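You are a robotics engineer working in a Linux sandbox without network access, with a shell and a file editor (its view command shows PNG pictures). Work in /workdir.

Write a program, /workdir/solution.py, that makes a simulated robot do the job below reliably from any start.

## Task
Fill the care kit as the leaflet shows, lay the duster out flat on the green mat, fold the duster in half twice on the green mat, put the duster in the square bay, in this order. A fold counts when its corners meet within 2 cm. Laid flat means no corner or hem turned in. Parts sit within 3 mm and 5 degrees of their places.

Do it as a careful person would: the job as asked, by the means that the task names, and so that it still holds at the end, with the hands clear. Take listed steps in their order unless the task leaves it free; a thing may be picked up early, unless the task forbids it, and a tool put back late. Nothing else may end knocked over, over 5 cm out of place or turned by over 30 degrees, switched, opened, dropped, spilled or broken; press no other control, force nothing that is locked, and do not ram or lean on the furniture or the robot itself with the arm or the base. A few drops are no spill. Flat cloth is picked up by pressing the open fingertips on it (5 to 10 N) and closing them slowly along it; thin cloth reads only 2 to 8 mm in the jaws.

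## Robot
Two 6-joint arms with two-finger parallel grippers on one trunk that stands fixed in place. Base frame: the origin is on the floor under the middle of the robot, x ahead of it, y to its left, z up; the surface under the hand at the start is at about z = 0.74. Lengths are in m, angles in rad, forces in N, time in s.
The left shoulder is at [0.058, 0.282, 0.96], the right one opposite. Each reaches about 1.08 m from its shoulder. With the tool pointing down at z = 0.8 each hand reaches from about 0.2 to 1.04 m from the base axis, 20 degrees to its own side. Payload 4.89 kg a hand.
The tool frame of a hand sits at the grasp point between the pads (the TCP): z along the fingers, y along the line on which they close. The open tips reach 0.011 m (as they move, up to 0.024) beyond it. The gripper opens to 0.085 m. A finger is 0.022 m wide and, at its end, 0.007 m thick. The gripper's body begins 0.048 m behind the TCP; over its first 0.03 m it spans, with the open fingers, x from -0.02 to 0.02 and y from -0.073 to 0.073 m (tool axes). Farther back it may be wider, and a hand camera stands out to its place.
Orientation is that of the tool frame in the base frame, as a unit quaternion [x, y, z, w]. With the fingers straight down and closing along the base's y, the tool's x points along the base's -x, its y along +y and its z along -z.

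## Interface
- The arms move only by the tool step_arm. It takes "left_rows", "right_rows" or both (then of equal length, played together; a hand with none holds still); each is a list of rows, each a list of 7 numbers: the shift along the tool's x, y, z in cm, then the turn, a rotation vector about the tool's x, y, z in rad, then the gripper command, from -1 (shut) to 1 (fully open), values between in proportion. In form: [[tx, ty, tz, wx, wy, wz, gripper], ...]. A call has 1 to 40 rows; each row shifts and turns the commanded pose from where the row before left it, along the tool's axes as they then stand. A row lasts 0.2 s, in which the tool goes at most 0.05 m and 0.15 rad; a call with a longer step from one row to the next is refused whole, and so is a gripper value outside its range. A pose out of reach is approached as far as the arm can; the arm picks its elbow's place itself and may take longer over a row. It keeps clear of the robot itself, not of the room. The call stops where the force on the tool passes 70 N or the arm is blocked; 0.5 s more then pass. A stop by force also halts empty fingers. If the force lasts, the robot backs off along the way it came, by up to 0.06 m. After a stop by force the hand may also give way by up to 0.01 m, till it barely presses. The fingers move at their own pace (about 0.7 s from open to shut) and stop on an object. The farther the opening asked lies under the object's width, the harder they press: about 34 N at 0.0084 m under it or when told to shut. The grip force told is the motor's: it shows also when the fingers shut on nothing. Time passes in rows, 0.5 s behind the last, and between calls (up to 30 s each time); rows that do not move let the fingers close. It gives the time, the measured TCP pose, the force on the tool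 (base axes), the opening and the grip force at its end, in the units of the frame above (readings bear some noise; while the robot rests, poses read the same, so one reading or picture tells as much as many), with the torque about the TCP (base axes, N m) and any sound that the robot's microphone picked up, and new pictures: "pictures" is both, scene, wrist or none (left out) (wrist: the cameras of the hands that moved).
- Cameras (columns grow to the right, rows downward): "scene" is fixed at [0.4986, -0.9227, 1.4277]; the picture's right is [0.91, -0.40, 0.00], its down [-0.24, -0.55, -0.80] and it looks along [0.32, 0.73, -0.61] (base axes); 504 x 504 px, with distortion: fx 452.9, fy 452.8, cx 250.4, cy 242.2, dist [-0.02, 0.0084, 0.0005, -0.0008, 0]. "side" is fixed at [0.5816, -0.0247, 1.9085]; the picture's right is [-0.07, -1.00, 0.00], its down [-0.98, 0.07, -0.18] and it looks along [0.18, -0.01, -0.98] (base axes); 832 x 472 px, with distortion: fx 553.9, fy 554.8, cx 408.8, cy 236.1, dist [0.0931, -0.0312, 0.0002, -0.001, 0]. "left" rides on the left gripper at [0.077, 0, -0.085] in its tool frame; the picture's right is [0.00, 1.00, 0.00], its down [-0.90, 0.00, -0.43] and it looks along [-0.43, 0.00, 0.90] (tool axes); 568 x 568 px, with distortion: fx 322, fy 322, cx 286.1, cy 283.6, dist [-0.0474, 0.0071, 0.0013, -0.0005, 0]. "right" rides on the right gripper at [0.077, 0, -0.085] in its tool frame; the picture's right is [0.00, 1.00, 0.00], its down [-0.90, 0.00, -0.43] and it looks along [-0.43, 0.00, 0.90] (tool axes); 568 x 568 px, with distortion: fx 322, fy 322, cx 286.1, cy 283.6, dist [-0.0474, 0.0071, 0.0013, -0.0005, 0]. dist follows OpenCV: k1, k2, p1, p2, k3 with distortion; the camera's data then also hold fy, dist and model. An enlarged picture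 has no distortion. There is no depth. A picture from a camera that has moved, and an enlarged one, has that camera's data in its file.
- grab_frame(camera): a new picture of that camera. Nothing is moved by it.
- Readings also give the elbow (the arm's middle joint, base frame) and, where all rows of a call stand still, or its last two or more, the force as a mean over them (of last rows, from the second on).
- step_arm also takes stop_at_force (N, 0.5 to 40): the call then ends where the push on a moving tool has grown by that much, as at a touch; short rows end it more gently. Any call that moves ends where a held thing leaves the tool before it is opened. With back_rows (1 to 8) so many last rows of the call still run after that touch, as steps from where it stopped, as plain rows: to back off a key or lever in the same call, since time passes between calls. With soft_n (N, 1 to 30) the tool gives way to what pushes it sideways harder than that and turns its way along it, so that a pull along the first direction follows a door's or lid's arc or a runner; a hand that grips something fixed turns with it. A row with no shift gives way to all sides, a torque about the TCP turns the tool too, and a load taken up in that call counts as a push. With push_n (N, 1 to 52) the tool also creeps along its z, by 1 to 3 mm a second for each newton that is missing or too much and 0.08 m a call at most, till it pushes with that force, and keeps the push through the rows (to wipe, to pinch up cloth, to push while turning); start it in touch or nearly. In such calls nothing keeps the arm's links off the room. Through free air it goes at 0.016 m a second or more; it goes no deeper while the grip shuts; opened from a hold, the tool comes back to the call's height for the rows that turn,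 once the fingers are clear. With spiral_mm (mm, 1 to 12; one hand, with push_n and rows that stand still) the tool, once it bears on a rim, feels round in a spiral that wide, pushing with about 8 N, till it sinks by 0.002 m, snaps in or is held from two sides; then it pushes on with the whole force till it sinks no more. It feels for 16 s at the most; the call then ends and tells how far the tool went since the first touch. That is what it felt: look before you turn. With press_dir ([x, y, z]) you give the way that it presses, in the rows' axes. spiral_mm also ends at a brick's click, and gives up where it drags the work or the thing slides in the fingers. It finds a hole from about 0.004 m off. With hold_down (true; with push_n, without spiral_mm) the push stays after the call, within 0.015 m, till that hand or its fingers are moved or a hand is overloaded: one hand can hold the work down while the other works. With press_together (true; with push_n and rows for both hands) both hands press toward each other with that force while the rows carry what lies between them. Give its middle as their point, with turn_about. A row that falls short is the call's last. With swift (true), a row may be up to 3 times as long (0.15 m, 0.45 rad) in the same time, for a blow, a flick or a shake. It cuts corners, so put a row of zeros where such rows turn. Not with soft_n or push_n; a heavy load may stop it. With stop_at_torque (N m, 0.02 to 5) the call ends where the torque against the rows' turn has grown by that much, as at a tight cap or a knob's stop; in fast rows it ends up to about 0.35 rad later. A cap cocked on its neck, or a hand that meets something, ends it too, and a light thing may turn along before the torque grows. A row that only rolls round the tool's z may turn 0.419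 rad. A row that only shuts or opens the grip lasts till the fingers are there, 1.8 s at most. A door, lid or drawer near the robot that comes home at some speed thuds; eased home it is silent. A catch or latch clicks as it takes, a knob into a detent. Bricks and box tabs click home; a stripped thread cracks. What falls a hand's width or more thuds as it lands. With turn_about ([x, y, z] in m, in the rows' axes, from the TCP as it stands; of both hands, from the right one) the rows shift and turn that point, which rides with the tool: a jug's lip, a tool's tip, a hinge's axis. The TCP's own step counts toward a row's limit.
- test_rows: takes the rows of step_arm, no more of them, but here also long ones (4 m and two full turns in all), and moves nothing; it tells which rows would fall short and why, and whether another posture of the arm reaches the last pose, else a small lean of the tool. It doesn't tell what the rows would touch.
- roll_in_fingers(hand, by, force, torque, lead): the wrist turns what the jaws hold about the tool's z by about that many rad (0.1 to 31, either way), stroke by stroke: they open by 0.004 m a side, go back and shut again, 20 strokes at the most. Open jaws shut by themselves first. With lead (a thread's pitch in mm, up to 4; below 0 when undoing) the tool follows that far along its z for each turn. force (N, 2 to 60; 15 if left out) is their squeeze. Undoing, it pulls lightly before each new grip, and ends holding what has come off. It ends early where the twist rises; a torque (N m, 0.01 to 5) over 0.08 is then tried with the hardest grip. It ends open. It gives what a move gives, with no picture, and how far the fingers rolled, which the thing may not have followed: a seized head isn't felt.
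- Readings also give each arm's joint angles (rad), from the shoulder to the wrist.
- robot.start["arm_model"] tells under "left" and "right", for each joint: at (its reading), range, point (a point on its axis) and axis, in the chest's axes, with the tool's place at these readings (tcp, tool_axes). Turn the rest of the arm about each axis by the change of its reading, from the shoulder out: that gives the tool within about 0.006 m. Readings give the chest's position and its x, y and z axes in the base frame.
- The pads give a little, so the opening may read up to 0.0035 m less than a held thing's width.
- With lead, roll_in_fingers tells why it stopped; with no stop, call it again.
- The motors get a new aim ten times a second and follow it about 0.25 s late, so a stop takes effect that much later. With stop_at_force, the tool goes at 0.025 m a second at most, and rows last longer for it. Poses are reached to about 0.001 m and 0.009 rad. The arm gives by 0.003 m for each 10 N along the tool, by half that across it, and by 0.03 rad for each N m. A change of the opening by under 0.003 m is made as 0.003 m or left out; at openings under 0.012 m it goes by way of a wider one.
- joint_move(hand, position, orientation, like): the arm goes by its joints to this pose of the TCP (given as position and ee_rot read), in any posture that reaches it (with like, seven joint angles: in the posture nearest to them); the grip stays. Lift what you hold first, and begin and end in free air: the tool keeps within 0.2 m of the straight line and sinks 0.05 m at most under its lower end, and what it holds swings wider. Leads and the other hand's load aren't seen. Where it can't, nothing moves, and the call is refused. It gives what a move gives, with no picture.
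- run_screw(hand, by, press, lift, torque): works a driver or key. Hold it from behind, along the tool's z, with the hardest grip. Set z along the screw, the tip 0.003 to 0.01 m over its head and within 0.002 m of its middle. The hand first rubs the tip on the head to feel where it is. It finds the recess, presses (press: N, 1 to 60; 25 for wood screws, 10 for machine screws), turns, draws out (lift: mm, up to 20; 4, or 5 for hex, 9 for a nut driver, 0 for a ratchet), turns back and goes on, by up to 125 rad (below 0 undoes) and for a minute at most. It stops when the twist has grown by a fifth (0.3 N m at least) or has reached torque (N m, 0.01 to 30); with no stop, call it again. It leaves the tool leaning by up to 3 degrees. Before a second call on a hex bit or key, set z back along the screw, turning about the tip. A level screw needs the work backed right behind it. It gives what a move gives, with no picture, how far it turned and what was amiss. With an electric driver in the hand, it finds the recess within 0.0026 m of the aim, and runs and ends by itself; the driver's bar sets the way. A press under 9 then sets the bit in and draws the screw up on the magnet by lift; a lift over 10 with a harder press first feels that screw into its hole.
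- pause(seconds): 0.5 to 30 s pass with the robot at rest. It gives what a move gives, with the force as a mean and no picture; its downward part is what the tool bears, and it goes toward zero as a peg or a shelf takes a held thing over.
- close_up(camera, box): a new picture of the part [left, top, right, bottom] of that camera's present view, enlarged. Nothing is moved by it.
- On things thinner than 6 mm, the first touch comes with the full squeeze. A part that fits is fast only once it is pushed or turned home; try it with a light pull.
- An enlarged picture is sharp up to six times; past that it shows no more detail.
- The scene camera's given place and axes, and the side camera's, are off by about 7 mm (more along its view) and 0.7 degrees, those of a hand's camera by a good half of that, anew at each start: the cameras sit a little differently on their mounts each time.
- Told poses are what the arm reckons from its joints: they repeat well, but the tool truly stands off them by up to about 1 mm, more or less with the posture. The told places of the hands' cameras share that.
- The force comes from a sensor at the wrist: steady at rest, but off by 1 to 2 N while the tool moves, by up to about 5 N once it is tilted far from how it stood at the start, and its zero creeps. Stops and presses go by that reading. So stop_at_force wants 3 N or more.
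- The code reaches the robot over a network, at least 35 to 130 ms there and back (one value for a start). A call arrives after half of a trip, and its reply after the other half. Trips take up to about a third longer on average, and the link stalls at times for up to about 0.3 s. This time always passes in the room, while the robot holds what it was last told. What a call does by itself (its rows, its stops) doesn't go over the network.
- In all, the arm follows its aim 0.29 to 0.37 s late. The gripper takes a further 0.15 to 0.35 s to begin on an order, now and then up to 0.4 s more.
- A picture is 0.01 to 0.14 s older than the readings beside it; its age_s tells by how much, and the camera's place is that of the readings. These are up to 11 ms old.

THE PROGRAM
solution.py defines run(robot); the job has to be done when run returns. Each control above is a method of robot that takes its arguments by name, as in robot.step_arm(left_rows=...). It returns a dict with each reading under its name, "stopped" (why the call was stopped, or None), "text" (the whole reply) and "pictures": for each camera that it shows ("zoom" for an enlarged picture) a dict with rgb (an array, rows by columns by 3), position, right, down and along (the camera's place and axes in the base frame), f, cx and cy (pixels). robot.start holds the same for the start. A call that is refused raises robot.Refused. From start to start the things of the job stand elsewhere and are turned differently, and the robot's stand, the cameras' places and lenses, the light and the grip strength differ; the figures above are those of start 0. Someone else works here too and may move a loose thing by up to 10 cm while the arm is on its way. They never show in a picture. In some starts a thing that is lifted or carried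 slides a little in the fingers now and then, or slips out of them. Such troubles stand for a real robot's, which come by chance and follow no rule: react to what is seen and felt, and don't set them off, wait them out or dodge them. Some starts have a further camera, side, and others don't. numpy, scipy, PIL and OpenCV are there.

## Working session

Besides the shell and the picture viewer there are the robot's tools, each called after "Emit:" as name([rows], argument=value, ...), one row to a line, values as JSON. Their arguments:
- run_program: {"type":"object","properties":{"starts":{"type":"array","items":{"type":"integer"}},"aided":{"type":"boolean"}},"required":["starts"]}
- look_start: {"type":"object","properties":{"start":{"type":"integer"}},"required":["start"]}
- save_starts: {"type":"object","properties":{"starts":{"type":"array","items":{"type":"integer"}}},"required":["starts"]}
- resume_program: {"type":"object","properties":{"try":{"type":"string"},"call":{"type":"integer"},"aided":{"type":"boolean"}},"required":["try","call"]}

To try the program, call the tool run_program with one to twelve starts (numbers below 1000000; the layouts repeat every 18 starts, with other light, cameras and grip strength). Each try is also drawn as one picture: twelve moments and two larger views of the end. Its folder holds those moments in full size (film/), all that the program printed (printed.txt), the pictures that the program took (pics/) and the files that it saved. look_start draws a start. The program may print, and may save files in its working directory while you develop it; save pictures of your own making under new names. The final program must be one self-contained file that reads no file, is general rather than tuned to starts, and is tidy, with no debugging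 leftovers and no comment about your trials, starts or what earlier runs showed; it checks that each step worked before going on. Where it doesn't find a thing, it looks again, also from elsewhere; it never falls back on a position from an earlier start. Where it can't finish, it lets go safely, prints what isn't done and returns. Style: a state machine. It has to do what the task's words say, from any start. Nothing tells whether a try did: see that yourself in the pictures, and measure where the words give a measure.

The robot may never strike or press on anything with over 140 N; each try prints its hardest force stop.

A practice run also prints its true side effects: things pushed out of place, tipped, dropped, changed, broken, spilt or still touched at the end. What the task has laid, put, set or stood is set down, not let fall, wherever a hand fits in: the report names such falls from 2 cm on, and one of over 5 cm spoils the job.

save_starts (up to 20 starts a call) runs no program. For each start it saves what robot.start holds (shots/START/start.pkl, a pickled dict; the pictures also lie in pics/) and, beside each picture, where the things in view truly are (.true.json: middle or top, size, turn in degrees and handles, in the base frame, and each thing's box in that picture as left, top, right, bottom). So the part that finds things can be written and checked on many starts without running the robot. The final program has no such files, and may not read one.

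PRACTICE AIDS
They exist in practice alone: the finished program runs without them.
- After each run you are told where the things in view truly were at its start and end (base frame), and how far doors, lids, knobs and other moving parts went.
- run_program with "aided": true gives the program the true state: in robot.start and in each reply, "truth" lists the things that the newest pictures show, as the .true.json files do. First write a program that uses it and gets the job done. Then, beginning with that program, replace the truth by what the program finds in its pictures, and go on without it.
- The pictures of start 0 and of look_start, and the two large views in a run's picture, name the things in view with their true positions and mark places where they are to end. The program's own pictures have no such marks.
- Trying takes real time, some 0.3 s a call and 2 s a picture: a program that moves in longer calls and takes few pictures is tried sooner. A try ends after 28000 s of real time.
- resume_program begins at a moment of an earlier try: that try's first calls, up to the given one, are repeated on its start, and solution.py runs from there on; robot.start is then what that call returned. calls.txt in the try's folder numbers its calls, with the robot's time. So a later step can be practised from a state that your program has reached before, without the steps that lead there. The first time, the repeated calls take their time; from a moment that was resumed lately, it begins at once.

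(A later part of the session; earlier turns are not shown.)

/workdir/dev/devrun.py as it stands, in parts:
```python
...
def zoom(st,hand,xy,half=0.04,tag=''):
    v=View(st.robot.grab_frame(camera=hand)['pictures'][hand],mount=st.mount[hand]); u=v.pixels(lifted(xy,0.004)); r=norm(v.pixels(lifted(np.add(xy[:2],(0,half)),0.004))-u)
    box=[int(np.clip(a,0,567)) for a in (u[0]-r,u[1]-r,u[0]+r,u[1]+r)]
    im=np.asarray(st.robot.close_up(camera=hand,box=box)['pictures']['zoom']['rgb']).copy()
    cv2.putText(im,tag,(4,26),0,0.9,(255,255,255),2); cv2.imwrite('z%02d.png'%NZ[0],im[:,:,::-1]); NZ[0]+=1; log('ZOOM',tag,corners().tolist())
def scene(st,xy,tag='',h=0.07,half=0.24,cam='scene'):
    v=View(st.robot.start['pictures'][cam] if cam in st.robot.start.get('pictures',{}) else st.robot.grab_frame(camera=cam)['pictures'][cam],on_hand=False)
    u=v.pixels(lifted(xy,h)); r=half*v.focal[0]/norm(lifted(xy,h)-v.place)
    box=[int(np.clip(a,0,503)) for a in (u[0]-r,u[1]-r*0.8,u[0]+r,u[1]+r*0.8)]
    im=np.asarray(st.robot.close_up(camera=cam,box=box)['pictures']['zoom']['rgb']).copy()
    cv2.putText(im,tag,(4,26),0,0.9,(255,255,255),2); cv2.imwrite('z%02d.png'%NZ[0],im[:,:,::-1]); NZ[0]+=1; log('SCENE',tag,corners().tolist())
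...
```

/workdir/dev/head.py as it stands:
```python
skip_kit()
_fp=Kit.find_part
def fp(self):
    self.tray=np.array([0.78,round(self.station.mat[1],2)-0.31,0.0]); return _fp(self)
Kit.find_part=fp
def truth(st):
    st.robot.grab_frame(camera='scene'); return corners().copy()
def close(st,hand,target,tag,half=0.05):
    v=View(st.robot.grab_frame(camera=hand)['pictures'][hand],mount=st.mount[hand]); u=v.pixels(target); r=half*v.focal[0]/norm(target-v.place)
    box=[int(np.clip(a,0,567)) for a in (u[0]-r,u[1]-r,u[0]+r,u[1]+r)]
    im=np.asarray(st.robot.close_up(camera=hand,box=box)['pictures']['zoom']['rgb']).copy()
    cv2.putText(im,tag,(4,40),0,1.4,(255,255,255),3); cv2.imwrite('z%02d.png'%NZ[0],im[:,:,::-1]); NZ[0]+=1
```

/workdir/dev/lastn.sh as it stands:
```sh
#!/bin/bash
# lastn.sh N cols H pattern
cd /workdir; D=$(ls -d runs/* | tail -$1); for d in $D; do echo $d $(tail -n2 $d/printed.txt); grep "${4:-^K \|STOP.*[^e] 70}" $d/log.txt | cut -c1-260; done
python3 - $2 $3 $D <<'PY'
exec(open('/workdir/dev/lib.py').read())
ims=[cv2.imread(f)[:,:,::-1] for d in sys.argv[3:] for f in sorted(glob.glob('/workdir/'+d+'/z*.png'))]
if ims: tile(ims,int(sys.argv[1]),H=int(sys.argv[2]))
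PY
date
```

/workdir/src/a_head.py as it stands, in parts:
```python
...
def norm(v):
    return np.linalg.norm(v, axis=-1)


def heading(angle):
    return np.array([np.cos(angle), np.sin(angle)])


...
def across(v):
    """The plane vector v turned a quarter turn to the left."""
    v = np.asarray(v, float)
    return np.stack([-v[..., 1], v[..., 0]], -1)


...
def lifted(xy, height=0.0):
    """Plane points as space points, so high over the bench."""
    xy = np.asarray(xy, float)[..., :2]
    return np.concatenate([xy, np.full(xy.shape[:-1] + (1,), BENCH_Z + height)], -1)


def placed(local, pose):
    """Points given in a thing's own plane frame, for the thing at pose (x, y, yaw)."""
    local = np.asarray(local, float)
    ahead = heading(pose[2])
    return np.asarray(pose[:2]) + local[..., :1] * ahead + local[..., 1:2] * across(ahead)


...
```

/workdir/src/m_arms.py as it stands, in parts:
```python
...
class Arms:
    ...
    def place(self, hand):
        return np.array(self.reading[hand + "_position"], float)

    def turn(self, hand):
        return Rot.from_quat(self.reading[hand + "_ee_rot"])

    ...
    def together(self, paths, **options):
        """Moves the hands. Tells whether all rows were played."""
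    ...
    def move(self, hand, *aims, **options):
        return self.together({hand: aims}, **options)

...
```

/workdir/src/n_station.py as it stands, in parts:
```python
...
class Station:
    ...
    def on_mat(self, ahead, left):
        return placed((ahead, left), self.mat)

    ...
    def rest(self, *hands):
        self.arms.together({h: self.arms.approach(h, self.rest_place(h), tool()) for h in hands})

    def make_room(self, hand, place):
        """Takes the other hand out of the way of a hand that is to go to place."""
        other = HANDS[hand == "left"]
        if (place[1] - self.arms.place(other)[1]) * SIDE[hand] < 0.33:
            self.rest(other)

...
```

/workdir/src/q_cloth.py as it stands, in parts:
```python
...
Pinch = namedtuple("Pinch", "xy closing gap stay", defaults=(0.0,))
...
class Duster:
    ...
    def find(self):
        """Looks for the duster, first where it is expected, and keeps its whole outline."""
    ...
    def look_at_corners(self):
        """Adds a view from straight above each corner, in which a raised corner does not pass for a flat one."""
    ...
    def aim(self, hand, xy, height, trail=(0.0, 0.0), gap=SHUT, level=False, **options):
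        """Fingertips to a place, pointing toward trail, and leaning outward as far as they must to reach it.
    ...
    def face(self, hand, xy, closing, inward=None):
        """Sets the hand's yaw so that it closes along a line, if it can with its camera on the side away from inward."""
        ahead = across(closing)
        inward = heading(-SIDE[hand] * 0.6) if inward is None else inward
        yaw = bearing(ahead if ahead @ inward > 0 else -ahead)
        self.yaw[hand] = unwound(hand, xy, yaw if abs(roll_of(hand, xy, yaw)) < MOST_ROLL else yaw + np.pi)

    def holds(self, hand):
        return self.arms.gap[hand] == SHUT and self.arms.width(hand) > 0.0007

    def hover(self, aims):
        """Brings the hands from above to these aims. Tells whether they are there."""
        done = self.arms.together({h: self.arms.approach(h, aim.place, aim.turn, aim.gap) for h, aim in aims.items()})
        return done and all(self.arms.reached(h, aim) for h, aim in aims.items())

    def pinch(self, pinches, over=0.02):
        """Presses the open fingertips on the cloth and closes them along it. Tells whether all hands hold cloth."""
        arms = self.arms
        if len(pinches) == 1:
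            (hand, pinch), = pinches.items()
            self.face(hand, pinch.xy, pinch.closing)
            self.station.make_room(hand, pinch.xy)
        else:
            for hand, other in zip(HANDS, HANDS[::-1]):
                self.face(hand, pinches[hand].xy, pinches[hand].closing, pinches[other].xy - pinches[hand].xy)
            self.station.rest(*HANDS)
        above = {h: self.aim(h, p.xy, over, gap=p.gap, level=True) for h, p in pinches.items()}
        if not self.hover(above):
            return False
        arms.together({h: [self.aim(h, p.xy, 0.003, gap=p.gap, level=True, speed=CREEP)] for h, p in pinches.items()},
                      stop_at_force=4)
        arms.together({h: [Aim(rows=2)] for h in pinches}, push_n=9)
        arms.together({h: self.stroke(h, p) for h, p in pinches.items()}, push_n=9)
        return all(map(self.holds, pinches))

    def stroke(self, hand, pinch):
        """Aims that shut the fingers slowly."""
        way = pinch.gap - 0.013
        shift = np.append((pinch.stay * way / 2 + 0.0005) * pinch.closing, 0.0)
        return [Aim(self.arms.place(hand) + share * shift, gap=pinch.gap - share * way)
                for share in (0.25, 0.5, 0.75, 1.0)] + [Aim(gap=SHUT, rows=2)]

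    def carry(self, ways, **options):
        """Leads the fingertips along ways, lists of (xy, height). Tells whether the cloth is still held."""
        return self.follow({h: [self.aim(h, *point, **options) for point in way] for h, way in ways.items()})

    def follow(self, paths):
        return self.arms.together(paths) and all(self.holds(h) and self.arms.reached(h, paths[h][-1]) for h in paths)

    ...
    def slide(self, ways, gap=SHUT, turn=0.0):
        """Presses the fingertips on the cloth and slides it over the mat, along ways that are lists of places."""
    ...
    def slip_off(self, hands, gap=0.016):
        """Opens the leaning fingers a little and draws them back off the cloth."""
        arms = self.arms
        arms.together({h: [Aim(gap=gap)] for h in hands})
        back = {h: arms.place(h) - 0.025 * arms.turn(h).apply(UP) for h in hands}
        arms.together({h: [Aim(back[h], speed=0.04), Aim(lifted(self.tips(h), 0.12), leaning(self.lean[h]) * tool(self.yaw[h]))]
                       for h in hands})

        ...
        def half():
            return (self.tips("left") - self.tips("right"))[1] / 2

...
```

```bash
cd /workdir; python3 - <<'E'
import re
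p='src/q_cloth.py'; s=open(p).read()
old=s[s.index('    def pinch(self, pinches, over=0.02):'):s.index('    def stroke(self, hand, pinch):')]
new='''    def pinch(self, pinches, over=0.02):
        """Turns the hands, makes room for them and pinches. Tells whether all hands hold cloth."""
        if len(pinches) == 1:
            (hand, pinch), = pinches.items()
            self.face(hand, pinch.xy, pinch.closing)
            self.station.make_room(hand, pinch.xy)
        else:
            for hand, other in zip(HANDS, HANDS[::-1]):
                self.face(hand, pinches[hand].xy, pinches[hand].closing, pinches[other].xy - pinches[hand].xy)
            self.station.rest(*HANDS)
        return self.gather(pinches, over)

    def gather(self, pinches, over=0.02):
        """Presses the open fingertips on the cloth and closes them along it."""
        arms = self.arms
        if not self.hover({h: self.aim(h, p.xy, over, gap=p.gap, level=True) for h, p in pinches.items()}):
            return False
        arms.together({h: [self.aim(h, p.xy, 0.003, gap=p.gap, level=True, speed=CREEP)] for h, p in pinches.items()},
                      stop_at_force=4)
        arms.together({h: [Aim(rows=2)] for h in pinches}, push_n=9)
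        arms.together({h: self.stroke(h, p) for h, p in pinches.items()}, push_n=9)
        return all(map(self.holds, pinches))

'''
open(p,'w').write(s.replace(old,new))
E
cat > dev/flat.py <<'E'
def feed(self,hand,left,press,deep=0.03,bias=0.0):
    duster, station, shape = self.duster, self.station, self.duster.shape
    other=HANDS[hand=='left']; side=SIDE[hand]
    ahead, mouth = heading(station.mat[2]), station.on_mat(station.edge - 0.004, left)
    def jaws(gap, back=0.0, **options):
        return duster.aim(hand, mouth - back * ahead, gap / 2 - 0.004, 1.47 * ahead, gap, **options)
    station.rest(other)
    duster.yaw = {other: shape.pose[2] + side*2.7, hand: station.mat[2] + side*np.pi / 2}
    if not (duster.hover({hand: jaws(0.036, 0.02)}) and duster.arms.move(hand, jaws(0.036, speed=CREEP), stop_at_force=6)):
        return None
    goal=np.append(mouth + (shape.half[0] - deep) * ahead+bias*across(ahead),station.mat[2])
    duster.slide({other: np.linspace(*(placed((press-shape.half[0],0),at) for at in (shape.pose,goal)), 3)}, gap=0.08, turn=station.mat[2] - shape.pose[2])
    HOOK('fed',lifted(mouth,0.005))
    duster.arms.move(hand, jaws(0.024, rows=2), jaws(0.012, rows=2), Aim(gap=SHUT, rows=3))
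    HOOK('shut',lifted(mouth,0.005))
    return goal
def fold_flat(self):
    du,st,shape=self.duster,self.station,self.duster.shape; A=du.arms
    yaw=st.mat[2]; ahead=heading(yaw); left=(shape.pose[:2]-st.mat[:2])@across(ahead)
    goal=feed(self,'left',left,V.get('press',0.06),V.get('deep2',0.03),V.get('bias',0.0))
    if goal is None or not du.holds('left'): log('K feed failed'); du.slip_off(['left']); return self.start_over
    far=placed((shape.half[0]-0.016,0),goal); du.face('right',far,across(ahead),-ahead)
    done=du.gather({'right':Pinch(far,across(ahead),V.get('gap2',0.04))})
    HOOK('pinched',lifted(far,0.02))
    tips={h:du.tips(h)[:2] for h in HANDS}; mid=(tips['left']+tips['right'])/2; half=norm(tips['left']-tips['right'])/2
    L=V.get('lean',1.15); roll=V.get('roll',np.pi/2); side=np.clip(-0.04-st.mat[1],-0.09,0.09); to=st.on_mat(st.edge-0.04,side)
    du.lean['left']=1.47*ahead
    done=done and du.carry({h:[(tips[h],0.15)] for h in HANDS},speed=0.06)
    HOOK('up',lifted(mid,0.08))
    paths={h:[] for h in HANDS}; y0=dict(du.yaw)
    for share in np.linspace(0.2,1,5):
        u=heading(yaw-share*np.pi/2)
        du.lean['left']=(1.47+min(2*share,1)*(L-1.47))*u
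        for h in HANDS:
            du.yaw[h]=y0[h]-share*np.pi/2-(h=='left')*share*roll
            paths[h].append(du.aim(h,mid+share*(to-mid)-SIDE[h]*half*u,0.15,speed=0.1))
    done=done and du.follow(paths)
    HOOK('swung',lifted(to,0.08))
    trail=0.6; end=-0.05
    pts=((st.edge-0.04,0.04,0.0),(st.edge+0.025,0.025,trail/2),(st.edge+0.065,0.02,trail),(end-0.015,0.02,trail),(end,0.012,trail))
    low=V.get('low',0.008)
    done=done and du.carry({h:[(st.on_mat(a,side+SIDE[h]*half),z-low*(h=='left'),(-l*(h=='right'),0.0)) for a,z,l in pts] for h in HANDS},speed=0.07)
    HOOK('down',lifted(st.on_mat(end-0.05,side),0.01))
    A.move('left',Aim(gap=0.012)); back=A.place('left')-0.045*A.turn('left').apply(UP)
    A.move('left',Aim(back,speed=0.04),Aim(back+0.06*UP))
    du.slip_off(['right'])
    du.expected=st.on_mat(-0.08,side); log('K done',done)
    return self.turn_packet
def HOOK(tag,p): pass
E
cat > dev/exp.py <<'E'
exec(open('/workdir/dev/head.py').read()); exec(open('/workdir/dev/flat.py').read())
def run(robot):
    global HOOK
    st,du,sp,fo=job(robot,'044_start70'); A=du.arms
    def HOOK(tag,p):
        scene(st,p[:2],tag,p[2]-BENCH_Z,0.2 if tag not in('fed','shut') else 0.12)
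        if tag in('fed','shut'): close(st,'left',p,tag,0.06)
    st.rest(*HANDS); du.expected=st.on_mat(-0.1,0); du.find(); du.look_at_corners()
    fold_flat(fo); du.find(); du.look_at_corners()
E
grep -n "fit_bench_edge" runs/044_start70/log.txt | cut -c1-200; grep SHAPE runs/044_start70/log.txt | cut -c1-260 | tail -5
```

```text
10:fit_bench_edge((V,V,V),[0.7906, -0.1087, 0.0063]) -> -0.2115
19:fit_bench_edge((V,V,V),[0.7909, -0.1098, 0.0015]) -> -0.2085
SHAPE 20 c area 0.945 open 0.97 top 0.75 box [0.7639, -0.083, 0.0222] [291.0, 291.0] flaw 12 cuts [5, 0, 1, 21] D [252, 293, 293, 250, 411, 353] corners [[0.618, -0.229, 0.741], [0.657, 0.02, 0.741], [0.902, 0.068, 0.741], [0.911, -0.225, 0.741]]
SHAPE 21  area 0.801 open 0.81 top 0.764 box [0.7353, -0.0954, 0.0124] [251.0, 288.0] flaw 12 cuts [0, 3, 1] D [256, 273, 223, 165, 345, 305] corners [[0.862, -0.237, 0.744], [0.813, 0.014, 0.745], [0.65, 0.035, 0.76], [0.639, -0.237, 0.744]]
SHAPE 22  area 0.724 open 0.75 top 0.778 box [0.755, -0.0483, 0.2213] [254.0, 275.0] flaw 49 cuts [4, 5] D [250, 255, 238, 142, 326, 295] corners [[0.912, -0.151, 0.744], [0.787, 0.066, 0.741], [0.652, 0.043, 0.778], [0.681, -0.209, 0.748]]
SHAPE 23  area 0.723 open 0.74 top 0.779 box [0.7397, -0.0707, 0.0576] [238.0, 278.0] flaw 23 cuts [2, 3, 2] D [261, 262, 231, 175, 333, 326] corners [[0.867, -0.198, 0.744], [0.812, 0.057, 0.755], [0.639, 0.042, 0.779], [0.638, -0.219, 0.76]]
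SHAPE 24  area 0.262 open 0.27 top 0.78 box [0.7799, 0.1339, 0.023] [94.0, 276.0] flaw 25 cuts [2] D [188, 239, 112, 82, 247, 163] corners [[0.835, 0.027, 0.744], [0.727, 0.181, 0.743], [0.743, 0.253, 0.779], [0.723, 0.018, 0.741]]
```

Emit:
resume_program(try="044_start70", call=127, aided=true)

```text
start 70: the program crashed; ended at 434 s after 59 calls; force stops 1, the hardest at 98 N; side effects: care cloth on the floor; picture: runs/056_start70/film.png
truly, at the start (base frame, m): wax tin middle [0.688, 0.094, 0.753], turned -40.0 degrees; horsehair brush middle [0.665, 0.326, 0.756], turned -100.0 degrees; balm bottle middle [0.746, 0.391, 0.779], turned -36.0 degrees; edge slicker middle [0.801, 0.233, 0.771], turned -13.0 degrees; duster middle [0.927, 0.148, 0.759], its own corners [[0.879, 0.251, 0.741], [0.914, 0.148, 0.741], [1.045, 0.085, 0.747], [0.855, 0.149, 0.741]], 25% lying open; green mat top [0.79, -0.11, 0.74], turned -90.0 degrees; square bay top [0.738, -0.42, 0.745], turned -90.0 degrees; care kit tray middle [0.78, -0.42, 0.751], turned -90.0 degrees; door lever middle [0.389, 0.672, 1.021], turned to -0.0 degrees (shut 0.0, open 40.0); care kit leaflet middle [1.147, -0.379, 0.873], turned -95.0 degrees
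truly, at the end (base frame, m): wax tin middle [0.62, 0.444, 0.753], turned 50.0 degrees; horsehair brush middle [0.665, 0.326, 0.756], turned -100.0 degrees; balm bottle middle [0.746, 0.391, 0.779], turned -36.0 degrees; edge slicker middle [0.69, 0.446, 0.771], turned 78.0 degrees; duster middle [0.585, -0.013, 0.018], its own corners [[0.632, -0.001, 0.001], [0.617, -0.016, 0.001], [0.647, 0.096, 0.002], [0.579, 0.017, 0.001]], 26% lying open; green mat top [0.79, -0.11, 0.74], turned -90.0 degrees; square bay top [0.738, -0.42, 0.745], turned -90.0 degrees; care kit tray middle [0.78, -0.42, 0.751], turned -90.0 degrees; care kit leaflet middle [1.147, -0.379, 0.873], turned -95.0 degrees
truly, parts that move: door lever turns from 0 (shut) to 40 (open) degrees: -0 at the start, -0 to -0 on the way, -0 at the end
Traceback (most recent call last):
  File "<string>", line 9, in run
  File "<string>", line 70, in find
  File "/workdir/src/q_cloth.py", line 41, in find
    raise Trouble("the duster is not to be seen")
<run_path>.Trouble: the duster is not to be seen
```

```bash
cd /workdir; dev/lastn.sh 1 3 400 '^K \|SHAPE\|STOP\|TEXT\|SCENE'
```

```text
bash: dev/lastn.sh: Permission denied
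```

View /workdir/dev/m.png

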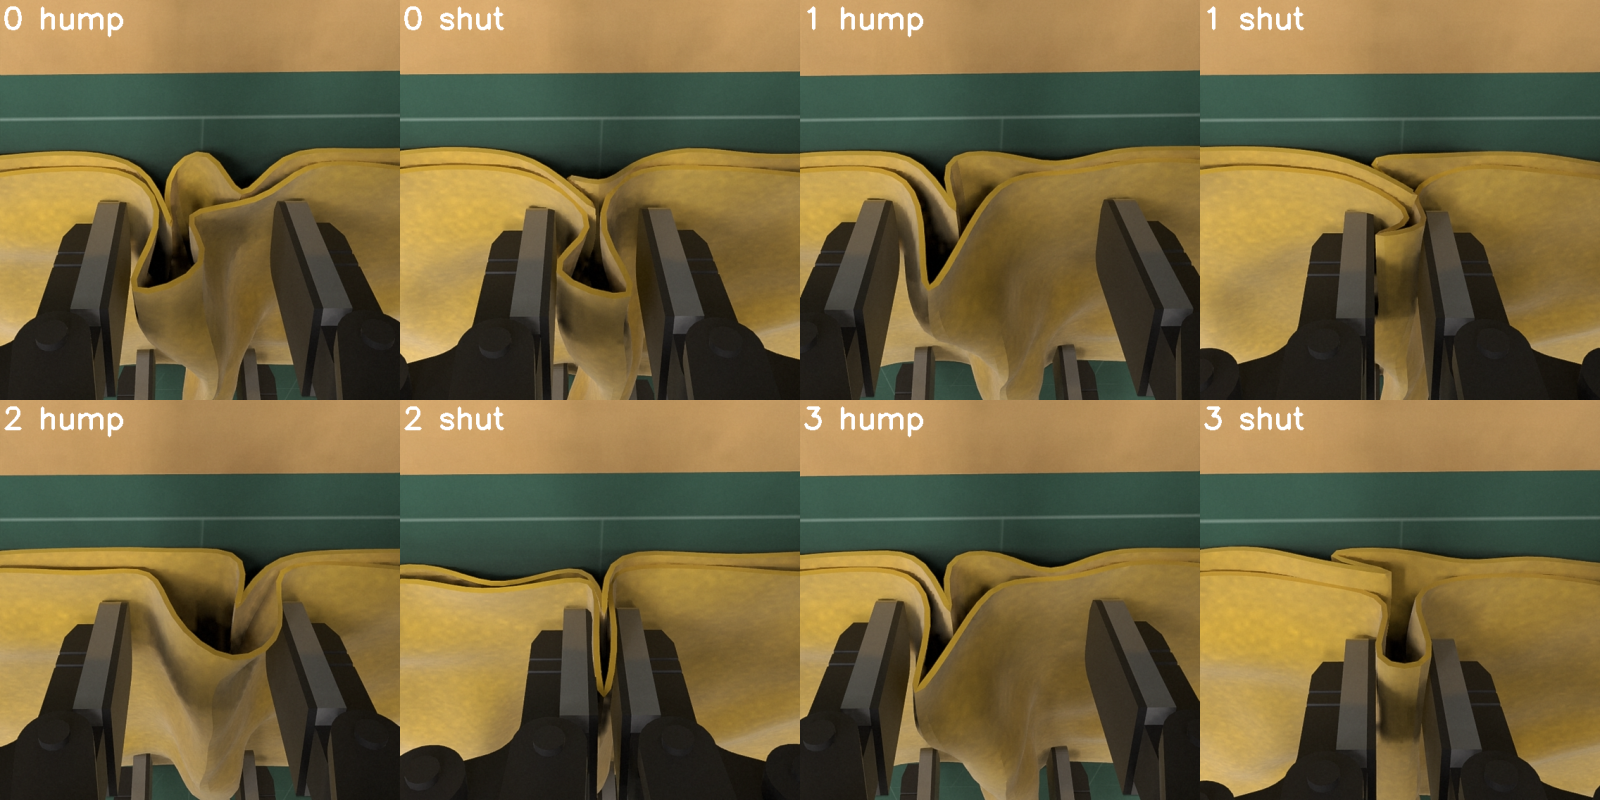

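```bash
cd /workdir; chmod +x dev/*.sh; dev/lastn.sh 1 3 400 '^K \|SHAPE\|STOP\|TEXT\|SCENE'; grep -n "#" runs/056_start70/log.txt | sed -n 10,60p | cut -c1-220
```

```text
runs/056_start70 raise Trouble("the duster is not to be seen") <run_path>.Trouble: the duster is not to be seen
SHAPE 0  area 0.494 open 0.51 top 0.753 box [0.6951, -0.0897, -0.0057] [148.0, 295.0] flaw 4 cuts [1, 4, 2, 6] D [9, 6, 295, 291, 300, 286] corners [[0.623, -0.24, 0.744], [0.626, -0.231, 0.744], [0.628, 0.06, 0.741], [0.624, 0.055, 0.741]]
SHAPE 0 c area 0.493 open 0.51 top 0.753 box [0.6944, -0.0895, -0.0018] [147.0, 295.0] flaw 3 cuts [1, 3, 2, 5] D [9, 6, 295, 291, 300, 286] corners [[0.623, -0.24, 0.744], [0.626, -0.231, 0.744], [0.628, 0.06, 0.741], [0.624, 0.055, 0.741]]
   #17 t=369/99 slide<feed<fold_flat {'stop_at_force': 3} r[0.6807, -0.0897, 0.7551] F[-0.1, -0.4, 1.8] w80.0 STOP stopped in row 8 (right hand): the force on the tool changed by as much as was asked; the 
SCENE fed [[0.553, -0.24, 0.721], [0.555, -0.229, 0.723], [0.558, 0.055, 0.718], [0.558, 0.05, 0.714]]
SCENE shut [[0.552, -0.238, 0.722], [0.554, -0.228, 0.724], [0.558, 0.054, 0.718], [0.557, 0.05, 0.714]]
SCENE pinched [[0.558, -0.235, 0.736], [0.56, -0.225, 0.736], [0.564, 0.052, 0.73], [0.562, 0.047, 0.725]]
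SCENE up [[0.538, -0.113, 0.759], [0.535, -0.112, 0.784], [0.542, -0.077, 0.76], [0.542, -0.086, 0.761]]
SCENE swung [[0.539, 0.048, 0.763], [0.539, 0.039, 0.768], [0.551, 0.068, 0.814], [0.545, 0.067, 0.81]]
   #41 t=402/327 follow<carry<fold_flat  l[0.5802, 0.0378, 0.764] F[-4.2, -0.6, 8.4] w2.4 r[0.617, -0.0916, 0.7877] F[-0.9, -0.5, -0.2] w1.6 STOP stopped in row 18 (left hand): the force on the tool passed its limit at 98 N (the reading
SCENE down [[0.563, 0.029, 0.627], [0.563, 0.022, 0.633], [0.561, 0.059, 0.68], [0.551, 0.053, 0.677]]
K done False
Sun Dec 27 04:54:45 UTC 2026
11:   #10 pic left tin[0.62, 0.444, 0.753] brush[0.665, 0.326, 0.756] bottle[0.746, 0.391, 0.779] slicker[0.69, 0.446, 0.771] tray[0.78, -0.42, 0.751]
12:   #11 t=351/61 look<look_at_corners<lac  l[0.6565, -0.0113, 0.891] F[0.4, 0.4, 0.5] w85.3 
13:   #12 pic left tin[0.62, 0.444, 0.753] brush[0.665, 0.326, 0.756] bottle[0.746, 0.391, 0.779] slicker[0.69, 0.446, 0.771] tray[0.78, -0.42, 0.751]
15:   #13 t=353/66 rest<feed<fold_flat  r[0.6205, -0.5094, 0.9802] F[-0.2, -0.6, -0.2] w84.8 
16:   #14 t=359/77 hover<feed<fold_flat  l[0.5279, -0.0895, 0.7562] F[0.4, 3.4, 2.1] w36.0 
17:   #15 t=361/81 feed<fold_flat {'stop_at_force': 6} l[0.5477, -0.0909, 0.7567] F[-0.4, 4.1, 2.4] w36.0 
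18:   #16 t=366/91 hover<slide<feed<fold_flat  r[0.679, -0.089, 0.7834] F[-0.8, 0.1, -0.3] w80.0 
19:   #17 t=369/99 slide<feed<fold_flat {'stop_at_force': 3} r[0.6807, -0.0897, 0.7551] F[-0.1, -0.4, 1.8] w80.0 STOP stopped in row 8 (right hand): the force on the tool changed by as much as was asked; the 
20:   #18 t=372/115 slide<feed<fold_flat {'push_n': 4} r[0.6025, -0.0903, 0.7547] F[0.6, 0.0, 4.1] w80.4 
21:   #19 t=374/122 slide<feed<fold_flat  r[0.6014, -0.0901, 0.8131] F[-0.5, -0.6, 0.2] w80.0 
22:   #20 pic scene tin[0.62, 0.444, 0.753] brush[0.665, 0.326, 0.756] bottle[0.746, 0.391, 0.779] slicker[0.69, 0.446, 0.771] tray[0.78, -0.42, 0.751]
24:   #22 pic left tin[0.62, 0.444, 0.753] brush[0.665, 0.326, 0.756] bottle[0.746, 0.391, 0.779] slicker[0.69, 0.446, 0.771] tray[0.78, -0.42, 0.751]
25:   #24 t=377/148 feed<fold_flat  l[0.5477, -0.0898, 0.7449] F[0.4, 4.0, 3.0] w2.4 
26:   #25 pic scene tin[0.62, 0.444, 0.753] brush[0.665, 0.326, 0.756] bottle[0.746, 0.391, 0.779] slicker[0.69, 0.446, 0.771] tray[0.78, -0.42, 0.751]
28:   #27 pic left tin[0.62, 0.444, 0.753] brush[0.665, 0.326, 0.756] bottle[0.746, 0.391, 0.779] slicker[0.69, 0.446, 0.771] tray[0.78, -0.42, 0.751]
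29:   #29 t=380/170 hover<gather<fold_flat  r[0.6738, -0.0892, 0.784] F[-0.3, 0.0, 0.3] w39.6 
30:   #30 t=382/181 gather<fold_flat {'stop_at_force': 4} r[0.6737, -0.0903, 0.7661] F[-0.1, 0.0, 1.2] w40.0 
31:   #31 t=383/187 gather<fold_flat {'push_n': 9} r[0.6737, -0.09, 0.7644] F[-1.9, -0.7, 6.6] w40.0 
32:   #32 t=390/234 gather<fold_flat {'push_n': 9} r[0.6736, -0.0896, 0.766] F[-0.9, -2.7, 8.8] w3.6 
33:   #33 pic scene tin[0.62, 0.444, 0.753] brush[0.665, 0.326, 0.756] bottle[0.746, 0.391, 0.779] slicker[0.69, 0.446, 0.771] tray[0.78, -0.42, 0.751]
35:   #35 t=393/259 follow<carry<fold_flat  l[0.5477, -0.09, 0.8918] F[0.3, 4.3, 1.7] w2.4 r[0.6736, -0.0901, 0.9099] F[-0.2, -0.2, -0.5] w3.2 
37:   #36 pic scene tin[0.62, 0.444, 0.753] brush[0.665, 0.326, 0.756] bottle[0.746, 0.391, 0.779] slicker[0.69, 0.446, 0.771] tray[0.78, -0.42, 0.751]
39:   #38 t=398/296 follow<fold_flat  l[0.5376, 0.0335, 0.9094] F[1.8, -0.2, -0.5] w2.4 r[0.5362, -0.0908, 0.9151] F[-0.2, 0.6, 0.0] w3.2 
40:   #39 pic scene tin[0.62, 0.444, 0.753] brush[0.665, 0.326, 0.756] bottle[0.746, 0.391, 0.779] slicker[0.69, 0.446, 0.771]
42:   #41 t=402/327 follow<carry<fold_flat  l[0.5802, 0.0378, 0.764] F[-4.2, -0.6, 8.4] w2.4 r[0.617, -0.0916, 0.7877] F[-0.9, -0.5, -0.2] w1.6 STOP stopped in row 18 (left hand): the force on the tool passed its limit a
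44:   #42 pic scene tin[0.62, 0.444, 0.753] brush[0.665, 0.326, 0.756] bottle[0.746, 0.391, 0.779] slicker[0.69, 0.446, 0.771] tray[0.78, -0.42, 0.751]
46:   #44 t=404/338 fold_flat  l[0.5801, 0.0381, 0.7641] F[-1.4, 0.9, 2.3] w12.0 
47:   #45 t=406/352 fold_flat  l[0.5776, 0.0768, 0.844] F[2.1, 1.1, -0.3] w12.4 
48:   #46 t=408/358 slip_off<fold_flat  r[0.6161, -0.0917, 0.7873] F[-0.6, -1.2, 0.0] w15.9 
49:   #47 t=410/367 slip_off<fold_flat  r[0.6078, -0.0916, 0.8596] F[0.3, -0.9, 0.0] w15.6 
51:   #48 t=414/373 rest<find<find  l[0.6202, 0.29, 0.9803] F[-0.2, -0.3, -0.4] w12.4 r[0.6209, -0.5097, 0.9798] F[-0.3, 0.3, 0.0] w15.6 
52:   #49 t=418/377 look<look_at<find  r[0.712, -0.0601, 1.0691] F[0.2, -0.8, 0.2] w84.8 
53:   #50 pic right tin[0.62, 0.444, 0.753] brush[0.665, 0.326, 0.756] bottle[0.746, 0.391, 0.779] slicker[0.69, 0.446, 0.771]
54:   #51 t=422/382 rest<make_room<look<look_at  r[0.6181, -0.5092, 0.9796] F[-0.6, -0.3, 0.2] w84.8 
55:   #52 t=424/386 look<look_at<find  l[0.8517, 0.2114, 1.0691] F[-0.2, 0.5, 0.0] w85.3 
56:   #53 pic left tin[0.62, 0.444, 0.753] brush[0.665, 0.326, 0.756] bottle[0.746, 0.391, 0.779] slicker[0.69, 0.446, 0.771] tray[0.78, -0.42, 0.751]
57:   #54 t=428/393 look<look_at<find  r[0.7903, -0.1292, 1.0691] F[-0.2, -0.8, 0.0] w85.3 
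58:   #55 pic right tin[0.62, 0.444, 0.753] brush[0.665, 0.326, 0.756] bottle[0.746, 0.391, 0.779] slicker[0.69, 0.446, 0.771] tray[0.78, -0.42, 0.751]
59:   #56 t=431/398 look<look_at<find  r[0.7919, -0.4791, 1.0704] F[-0.3, -0.8, 0.1] w84.8 
60:   #57 pic right tin[0.62, 0.444, 0.753] brush[0.665, 0.326, 0.756] bottle[0.746, 0.391, 0.779] slicker[0.69, 0.446, 0.771] tray[0.78, -0.42, 0.751]
61:   #58 t=434/403 look<look_at<find  l[0.7905, 0.4105, 1.0696] F[0.1, 0.3, 0.1] w85.3 
62:   #59 pic left tin[0.62, 0.444, 0.753] brush[0.665, 0.326, 0.756] bottle[0.746, 0.391, 0.779] slicker[0.69, 0.446, 0.771] tray[0.78, -0.42, 0.751]
```

View /workdir/dev/m.png

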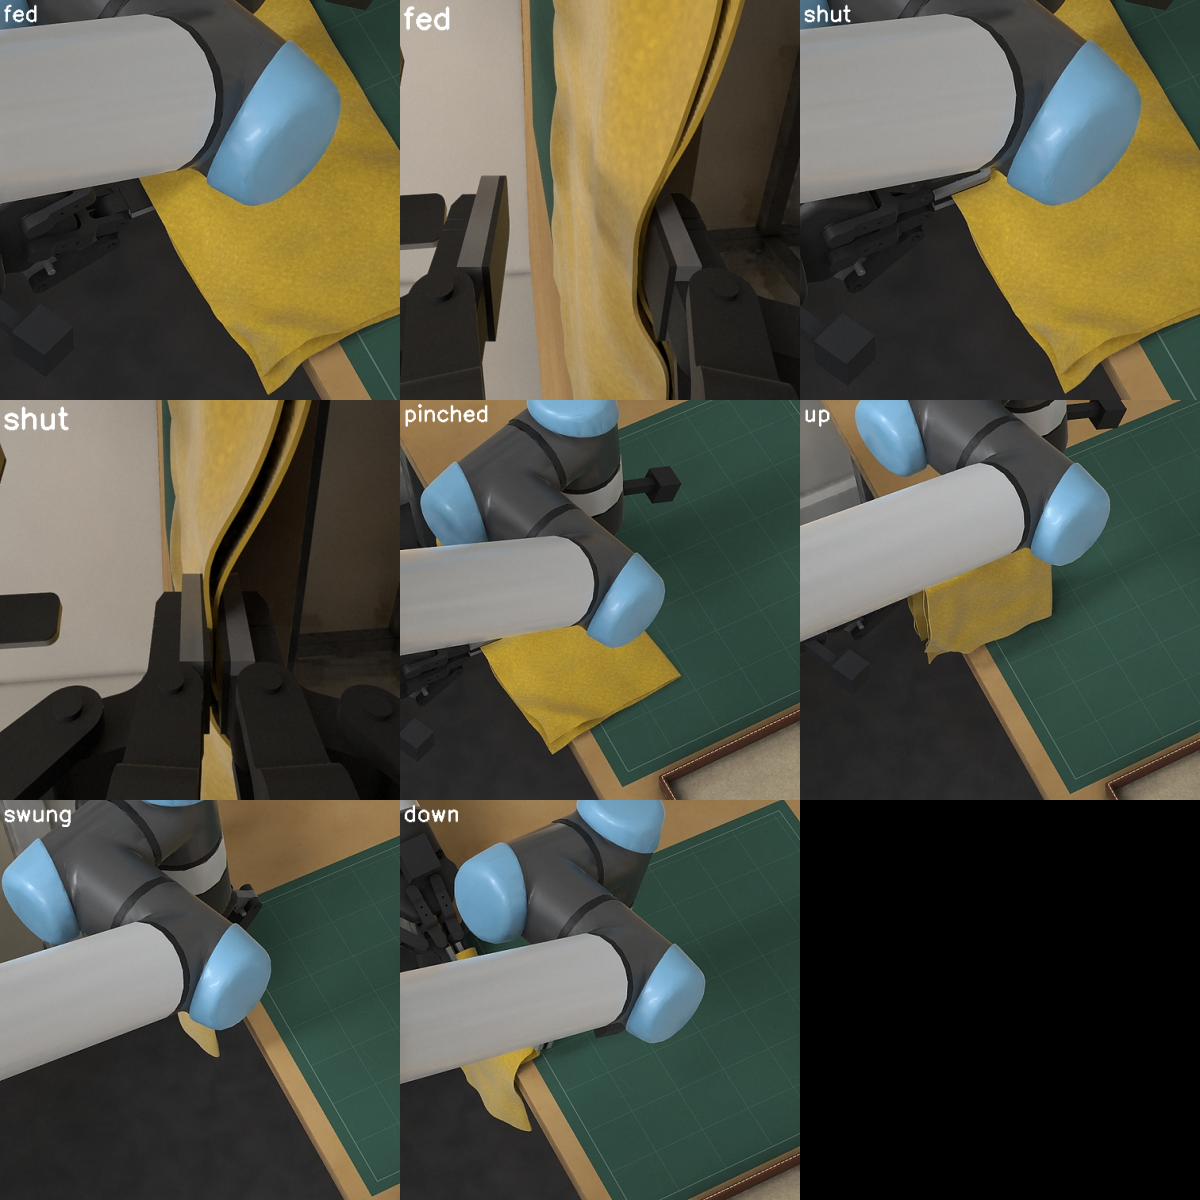

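```bash
cd /workdir; sed -i "s/du.yaw\[h\]=y0\[h\]-share\*np.pi\/2-(h=='left')\*share\*roll/du.yaw[h]=y0[h]-share*np.pi\/2+(h=='left')*share*roll/" dev/flat.py
cat > dev/exp.py <<'E'
exec(open('/workdir/dev/head.py').read()); exec(open('/workdir/dev/flat.py').read())
def run(robot):
    global HOOK
    st,du,sp,fo=job(robot,'044_start70'); A=du.arms
    def HOOK(tag,p):
        if tag in('up','swung','down'):
            close(st,'left',du.tips('left')-(0,0,0.05*(tag!='down')),tag,0.12); log('K',tag,truth(st).tolist())
    st.rest(*HANDS); du.expected=st.on_mat(-0.1,0); du.find()
    fold_flat(fo); du.find(); du.look_at_corners(); zoom(st,'left',du.shape.middle,0.11,'end')
E
```

```text
(no output)
```

Emit:
resume_program(try="044_start70", call=127, aided=true)

```text
start 70: the program ran to its end; ended at 424 s after 45 calls; force stops 0; side effects: none; picture: runs/057_start70/film.png
truly, at the start (base frame, m): wax tin middle [0.688, 0.094, 0.753], turned -40.0 degrees; horsehair brush middle [0.665, 0.326, 0.756], turned -100.0 degrees; balm bottle middle [0.746, 0.391, 0.779], turned -36.0 degrees; edge slicker middle [0.801, 0.233, 0.771], turned -13.0 degrees; duster middle [0.927, 0.148, 0.759], its own corners [[0.879, 0.251, 0.741], [0.914, 0.148, 0.741], [1.045, 0.085, 0.747], [0.855, 0.149, 0.741]], 25% lying open; green mat top [0.79, -0.11, 0.74], turned -90.0 degrees; square bay top [0.738, -0.42, 0.745], turned -90.0 degrees; care kit tray middle [0.78, -0.42, 0.751], turned -90.0 degrees; door lever middle [0.389, 0.672, 1.021], turned to -0.0 degrees (shut 0.0, open 40.0); care kit leaflet middle [1.147, -0.379, 0.873], turned -95.0 degrees
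truly, at the end (base frame, m): wax tin middle [0.62, 0.444, 0.753], turned 50.0 degrees; horsehair brush middle [0.665, 0.326, 0.756], turned -100.0 degrees; balm bottle middle [0.746, 0.391, 0.779], turned -36.0 degrees; edge slicker middle [0.69, 0.446, 0.771], turned 78.0 degrees; duster middle [0.683, -0.027, 0.747], its own corners [[0.623, 0.052, 0.749], [0.646, 0.052, 0.745], [0.61, 0.038, 0.744], [0.615, 0.042, 0.745]], 26% lying open; green mat top [0.79, -0.11, 0.74], turned -90.0 degrees; square bay top [0.738, -0.42, 0.745], turned -90.0 degrees; care kit tray middle [0.78, -0.42, 0.751], turned -90.0 degrees
truly, parts that move: door lever turns from 0 (shut) to 40 (open) degrees: -0 at the start, -0 to -0 on the way, -0 at the end
```

```bash
cd /workdir; cp runs/057_start70/s01.png runs/057_start70/z09.png; dev/lastn.sh 1 3 480 '^K \|SHAPE\|STOP\|TEXT\|SCENE'
```

```text
runs/057_start70
SHAPE 0  area 0.493 open 0.51 top 0.753 box [0.695, -0.0895, -0.0043] [148.0, 295.0] flaw 4 cuts [1, 3, 1, 6] D [9, 6, 295, 291, 300, 286] corners [[0.623, -0.24, 0.744], [0.626, -0.231, 0.744], [0.628, 0.06, 0.741], [0.624, 0.055, 0.741]]
   #8 t=352/63 slide<feed<fold_flat {'stop_at_force': 3} r[0.6812, -0.0894, 0.7554] F[0.0, -0.4, 1.7] w80.0 STOP stopped in row 8 (right hand): the force on the tool changed by as much as was asked; the 
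K up [[0.537, -0.115, 0.759], [0.535, -0.111, 0.784], [0.54, -0.078, 0.761], [0.538, -0.087, 0.763]]
K swung [[0.51, 0.072, 0.814], [0.513, 0.067, 0.843], [0.535, 0.04, 0.764], [0.528, 0.049, 0.77]]
K down [[0.622, 0.053, 0.749], [0.646, 0.052, 0.746], [0.609, 0.038, 0.744], [0.614, 0.042, 0.745]]
K done True
SHAPE 1  area 0.252 open 0.26 top 0.769 box [0.685, -0.029, -0.0279] [148.0, 150.0] flaw 5 cuts [9, 11, 2, 14] D [23, 6, 13, 39, 20, 33] corners [[0.623, 0.052, 0.749], [0.646, 0.052, 0.745], [0.61, 0.038, 0.744], [0.615, 0.042, 0.745]]
SHAPE 1 c area 0.245 open 0.26 top 0.769 box [0.6835, -0.0291, -0.0198] [145.0, 149.0] flaw 6 cuts [8, 9, 2, 13] D [23, 6, 13, 39, 20, 33] corners [[0.623, 0.052, 0.749], [0.646, 0.052, 0.745], [0.61, 0.038, 0.744], [0.615, 0.042, 0.745]]
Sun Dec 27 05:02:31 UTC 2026
```

View /workdir/dev/m.png

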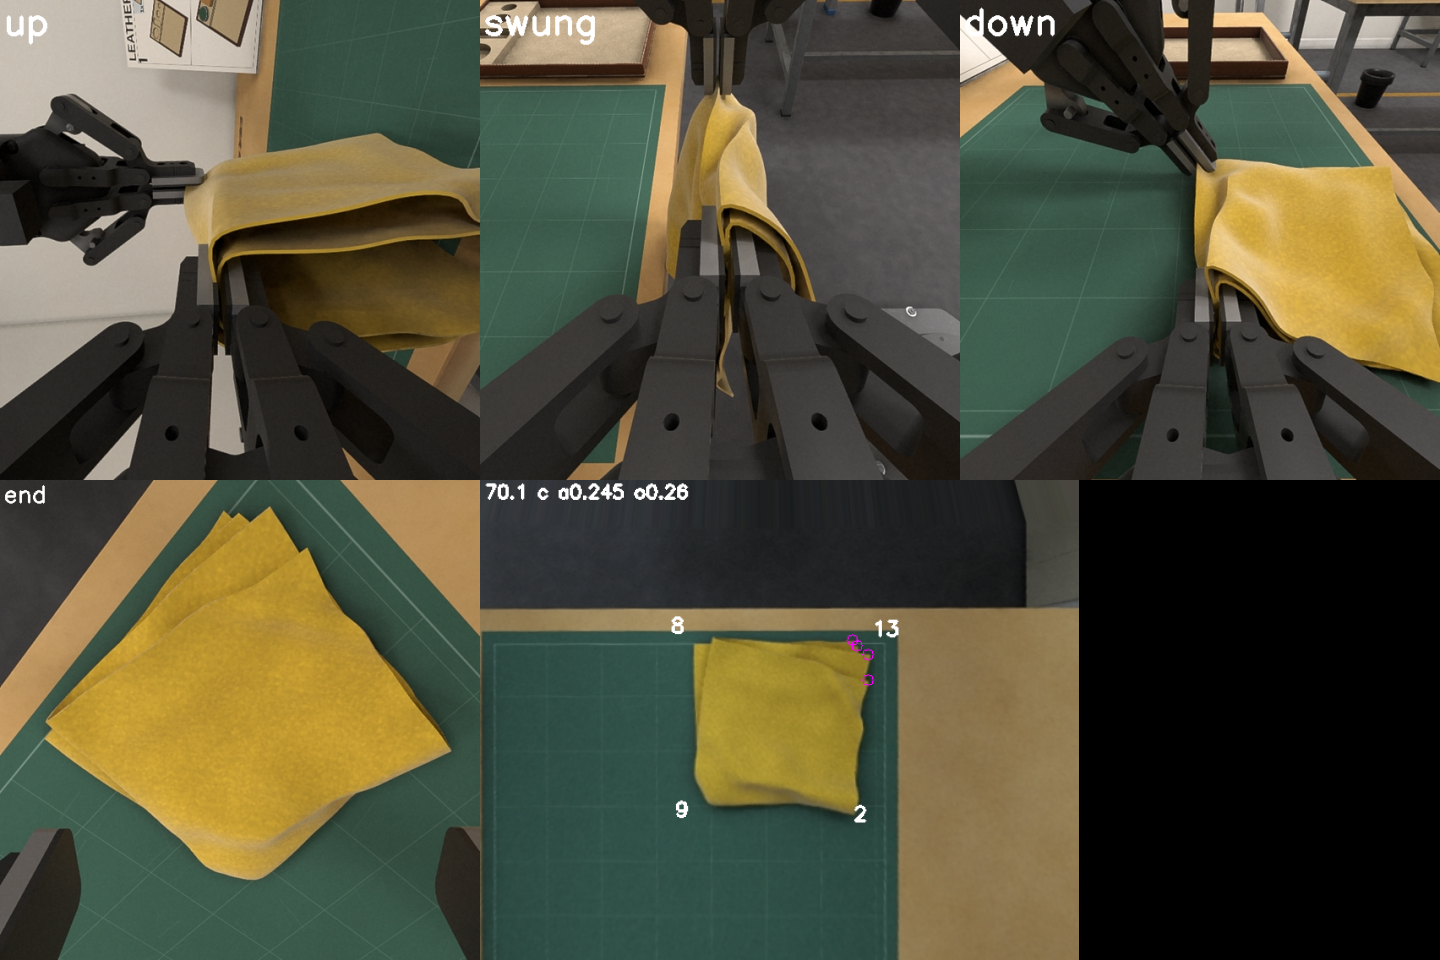

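```bash
cd /workdir; python3 - <<'E'
p='dev/flat.py'; s=open(p).read()
old=s[s.index("    A.move('left',Aim(gap=0.012))"):s.index("    du.expected=st.on_mat(-0.08,side)")]
new='''    if not done and du.tips('left')[0]<st.on_mat(st.edge+0.1,0)[0]:
        du.carry({h:[(du.tips(h)[:2],0.2),(st.on_mat(0,side+SIDE[h]*half),0.2),(st.on_mat(-0.05,side+SIDE[h]*half),0.04)] for h in HANDS})
    du.slip_off(['right'])
    if done:
        for k in range(V.get('strokes',1)):
            du.yaw['right']=V.get('syaw',0.0)
            y=side+half+V.get('sin',0.008)
            du.slide({'right':[st.on_mat(end-V.get('s0',0.07),y),st.on_mat(end-V.get('s1',0.135),y)]})
            HOOK('stroked',None)
    A.move('left',Aim(gap=0.012)); back=A.place('left')-0.045*A.turn('left').apply(UP)
    A.move('left',Aim(back,speed=0.04),Aim(back+0.06*UP))
'''
open(p,'w').write(s.replace(old,new))
E
cat > dev/exp.py <<'E'
exec(open('/workdir/dev/head.py').read()); exec(open('/workdir/dev/flat.py').read())
V.update(bias=-0.006,strokes=2)
def run(robot):
    global HOOK
    st,du,sp,fo=job(robot,'044_start70'); A=du.arms
    def HOOK(tag,p):
        if tag in('up','down','stroked'):
            close(st,'left',du.tips('left')-(0.05*(tag!='up'),0,0.05*(tag=='up')),tag,0.12); log('K',tag,truth(st).tolist())
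    st.rest(*HANDS); du.expected=st.on_mat(-0.1,0); du.find()
    fold_flat(fo); du.find(); du.look_at_corners(); zoom(st,'left',du.shape.middle,0.11,'end'); os.system('cp s01.png z09.png')
E
```

```text
(no output)
```

Emit:
resume_program(try="044_start70", call=127, aided=true)

```text
start 70: the program ran to its end; ended at 441 s after 58 calls; force stops 0; side effects: none; picture: runs/058_start70/film.png
truly, at the start (base frame, m): wax tin middle [0.688, 0.094, 0.753], turned -40.0 degrees; horsehair brush middle [0.665, 0.326, 0.756], turned -100.0 degrees; balm bottle middle [0.746, 0.391, 0.779], turned -36.0 degrees; edge slicker middle [0.801, 0.233, 0.771], turned -13.0 degrees; duster middle [0.927, 0.148, 0.759], its own corners [[0.879, 0.251, 0.741], [0.914, 0.148, 0.741], [1.045, 0.085, 0.747], [0.855, 0.149, 0.741]], 25% lying open; green mat top [0.79, -0.11, 0.74], turned -90.0 degrees; square bay top [0.738, -0.42, 0.745], turned -90.0 degrees; care kit tray middle [0.78, -0.42, 0.751], turned -90.0 degrees; door lever middle [0.389, 0.672, 1.021], turned to -0.0 degrees (shut 0.0, open 40.0); care kit leaflet middle [1.147, -0.379, 0.873], turned -95.0 degrees
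truly, at the end (base frame, m): wax tin middle [0.62, 0.444, 0.753], turned 50.0 degrees; horsehair brush middle [0.665, 0.326, 0.756], turned -100.0 degrees; balm bottle middle [0.746, 0.391, 0.779], turned -36.0 degrees; edge slicker middle [0.69, 0.446, 0.771], turned 78.0 degrees; duster middle [0.685, -0.011, 0.746], its own corners [[0.63, 0.072, 0.749], [0.652, 0.068, 0.748], [0.64, 0.068, 0.743], [0.636, 0.069, 0.745]], 26% lying open; green mat top [0.79, -0.11, 0.74], turned -90.0 degrees; square bay top [0.738, -0.42, 0.745], turned -90.0 degrees; care kit tray middle [0.78, -0.42, 0.751], turned -90.0 degrees
truly, parts that move: door lever turns from 0 (shut) to 40 (open) degrees: -0 at the start, -0 to -0 on the way, -0 at the end
```

```bash
cd /workdir; dev/lastn.sh 1 3 480 '^K \|SHAPE\|STOP\|TEXT\|SCENE\|slide<fold'
```

```text
runs/058_start70
SHAPE 0  area 0.494 open 0.51 top 0.753 box [0.6951, -0.0897, -0.0057] [148.0, 295.0] flaw 4 cuts [1, 4, 2, 6] D [9, 6, 295, 291, 300, 286] corners [[0.623, -0.24, 0.744], [0.626, -0.231, 0.744], [0.628, 0.06, 0.741], [0.624, 0.055, 0.741]]
   #8 t=351/56 slide<feed<fold_flat {'stop_at_force': 3} r[0.6806, -0.0897, 0.7551] F[0.0, -0.4, 1.6] w80.0 STOP stopped in row 8 (right hand): the force on the tool changed by as much as was asked; the 
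K up [[0.538, -0.112, 0.759], [0.538, -0.11, 0.782], [0.536, -0.071, 0.778], [0.534, -0.079, 0.778]]
K down [[0.636, 0.062, 0.75], [0.66, 0.06, 0.746], [0.635, 0.06, 0.743], [0.634, 0.061, 0.746]]
   #27 t=388/293 hover<slide<fold_flat  r[0.6702, 0.02, 0.795] F[-0.4, -0.3, 0.3] w0.0 
   #28 t=391/309 slide<fold_flat {'stop_at_force': 3} r[0.671, 0.0195, 0.7678] F[-0.6, -1.0, 1.5] w0.0 STOP stopped in row 8 (right hand): the force on the tool changed by as much as was asked; the 
   #29 t=394/338 slide<fold_flat {'push_n': 4} r[0.6061, 0.0193, 0.7678] F[1.5, -0.5, 3.2] w0.0 
   #30 t=395/347 slide<fold_flat  r[0.6053, 0.0189, 0.8264] F[-0.2, -0.2, -0.4] w0.0 
K stroked [[0.632, 0.07, 0.749], [0.661, 0.066, 0.749], [0.64, 0.066, 0.743], [0.636, 0.068, 0.745]]
   #34 t=397/359 hover<slide<fold_flat  r[0.6705, 0.0199, 0.7956] F[-0.5, -0.1, 0.6] w0.0 
   #35 t=400/370 slide<fold_flat {'stop_at_force': 3} r[0.6717, 0.0197, 0.7679] F[-0.4, -0.5, 1.7] w0.0 STOP stopped in row 8 (right hand): the force on the tool changed by as much as was asked; the 
   #36 t=403/383 slide<fold_flat {'push_n': 4} r[0.6069, 0.0179, 0.7679] F[2.1, -0.7, 3.4] w0.0 
   #37 t=404/391 slide<fold_flat  r[0.6056, 0.0186, 0.8267] F[-0.5, -0.8, 0.2] w0.0 
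K stroked [[0.632, 0.073, 0.749], [0.656, 0.066, 0.748], [0.642, 0.068, 0.743], [0.638, 0.069, 0.745]]
K done True
SHAPE 1  area 0.248 open 0.26 top 0.772 box [0.6847, -0.012, -0.1954] [149.0, 148.0] flaw 3 cuts [5, 8, 5, 2] D [22, 5, 8, 13, 12, 16] corners [[0.63, 0.072, 0.749], [0.652, 0.068, 0.748], [0.64, 0.068, 0.743], [0.636, 0.069, 0.745]]
SHAPE 1 c area 0.242 open 0.26 top 0.772 box [0.6825, -0.0113, -0.2005] [145.0, 148.0] flaw 3 cuts [6, 8, 7, 2] D [22, 5, 8, 13, 12, 16] corners [[0.63, 0.072, 0.749], [0.652, 0.068, 0.748], [0.64, 0.068, 0.743], [0.636, 0.069, 0.745]]
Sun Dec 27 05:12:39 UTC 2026
```

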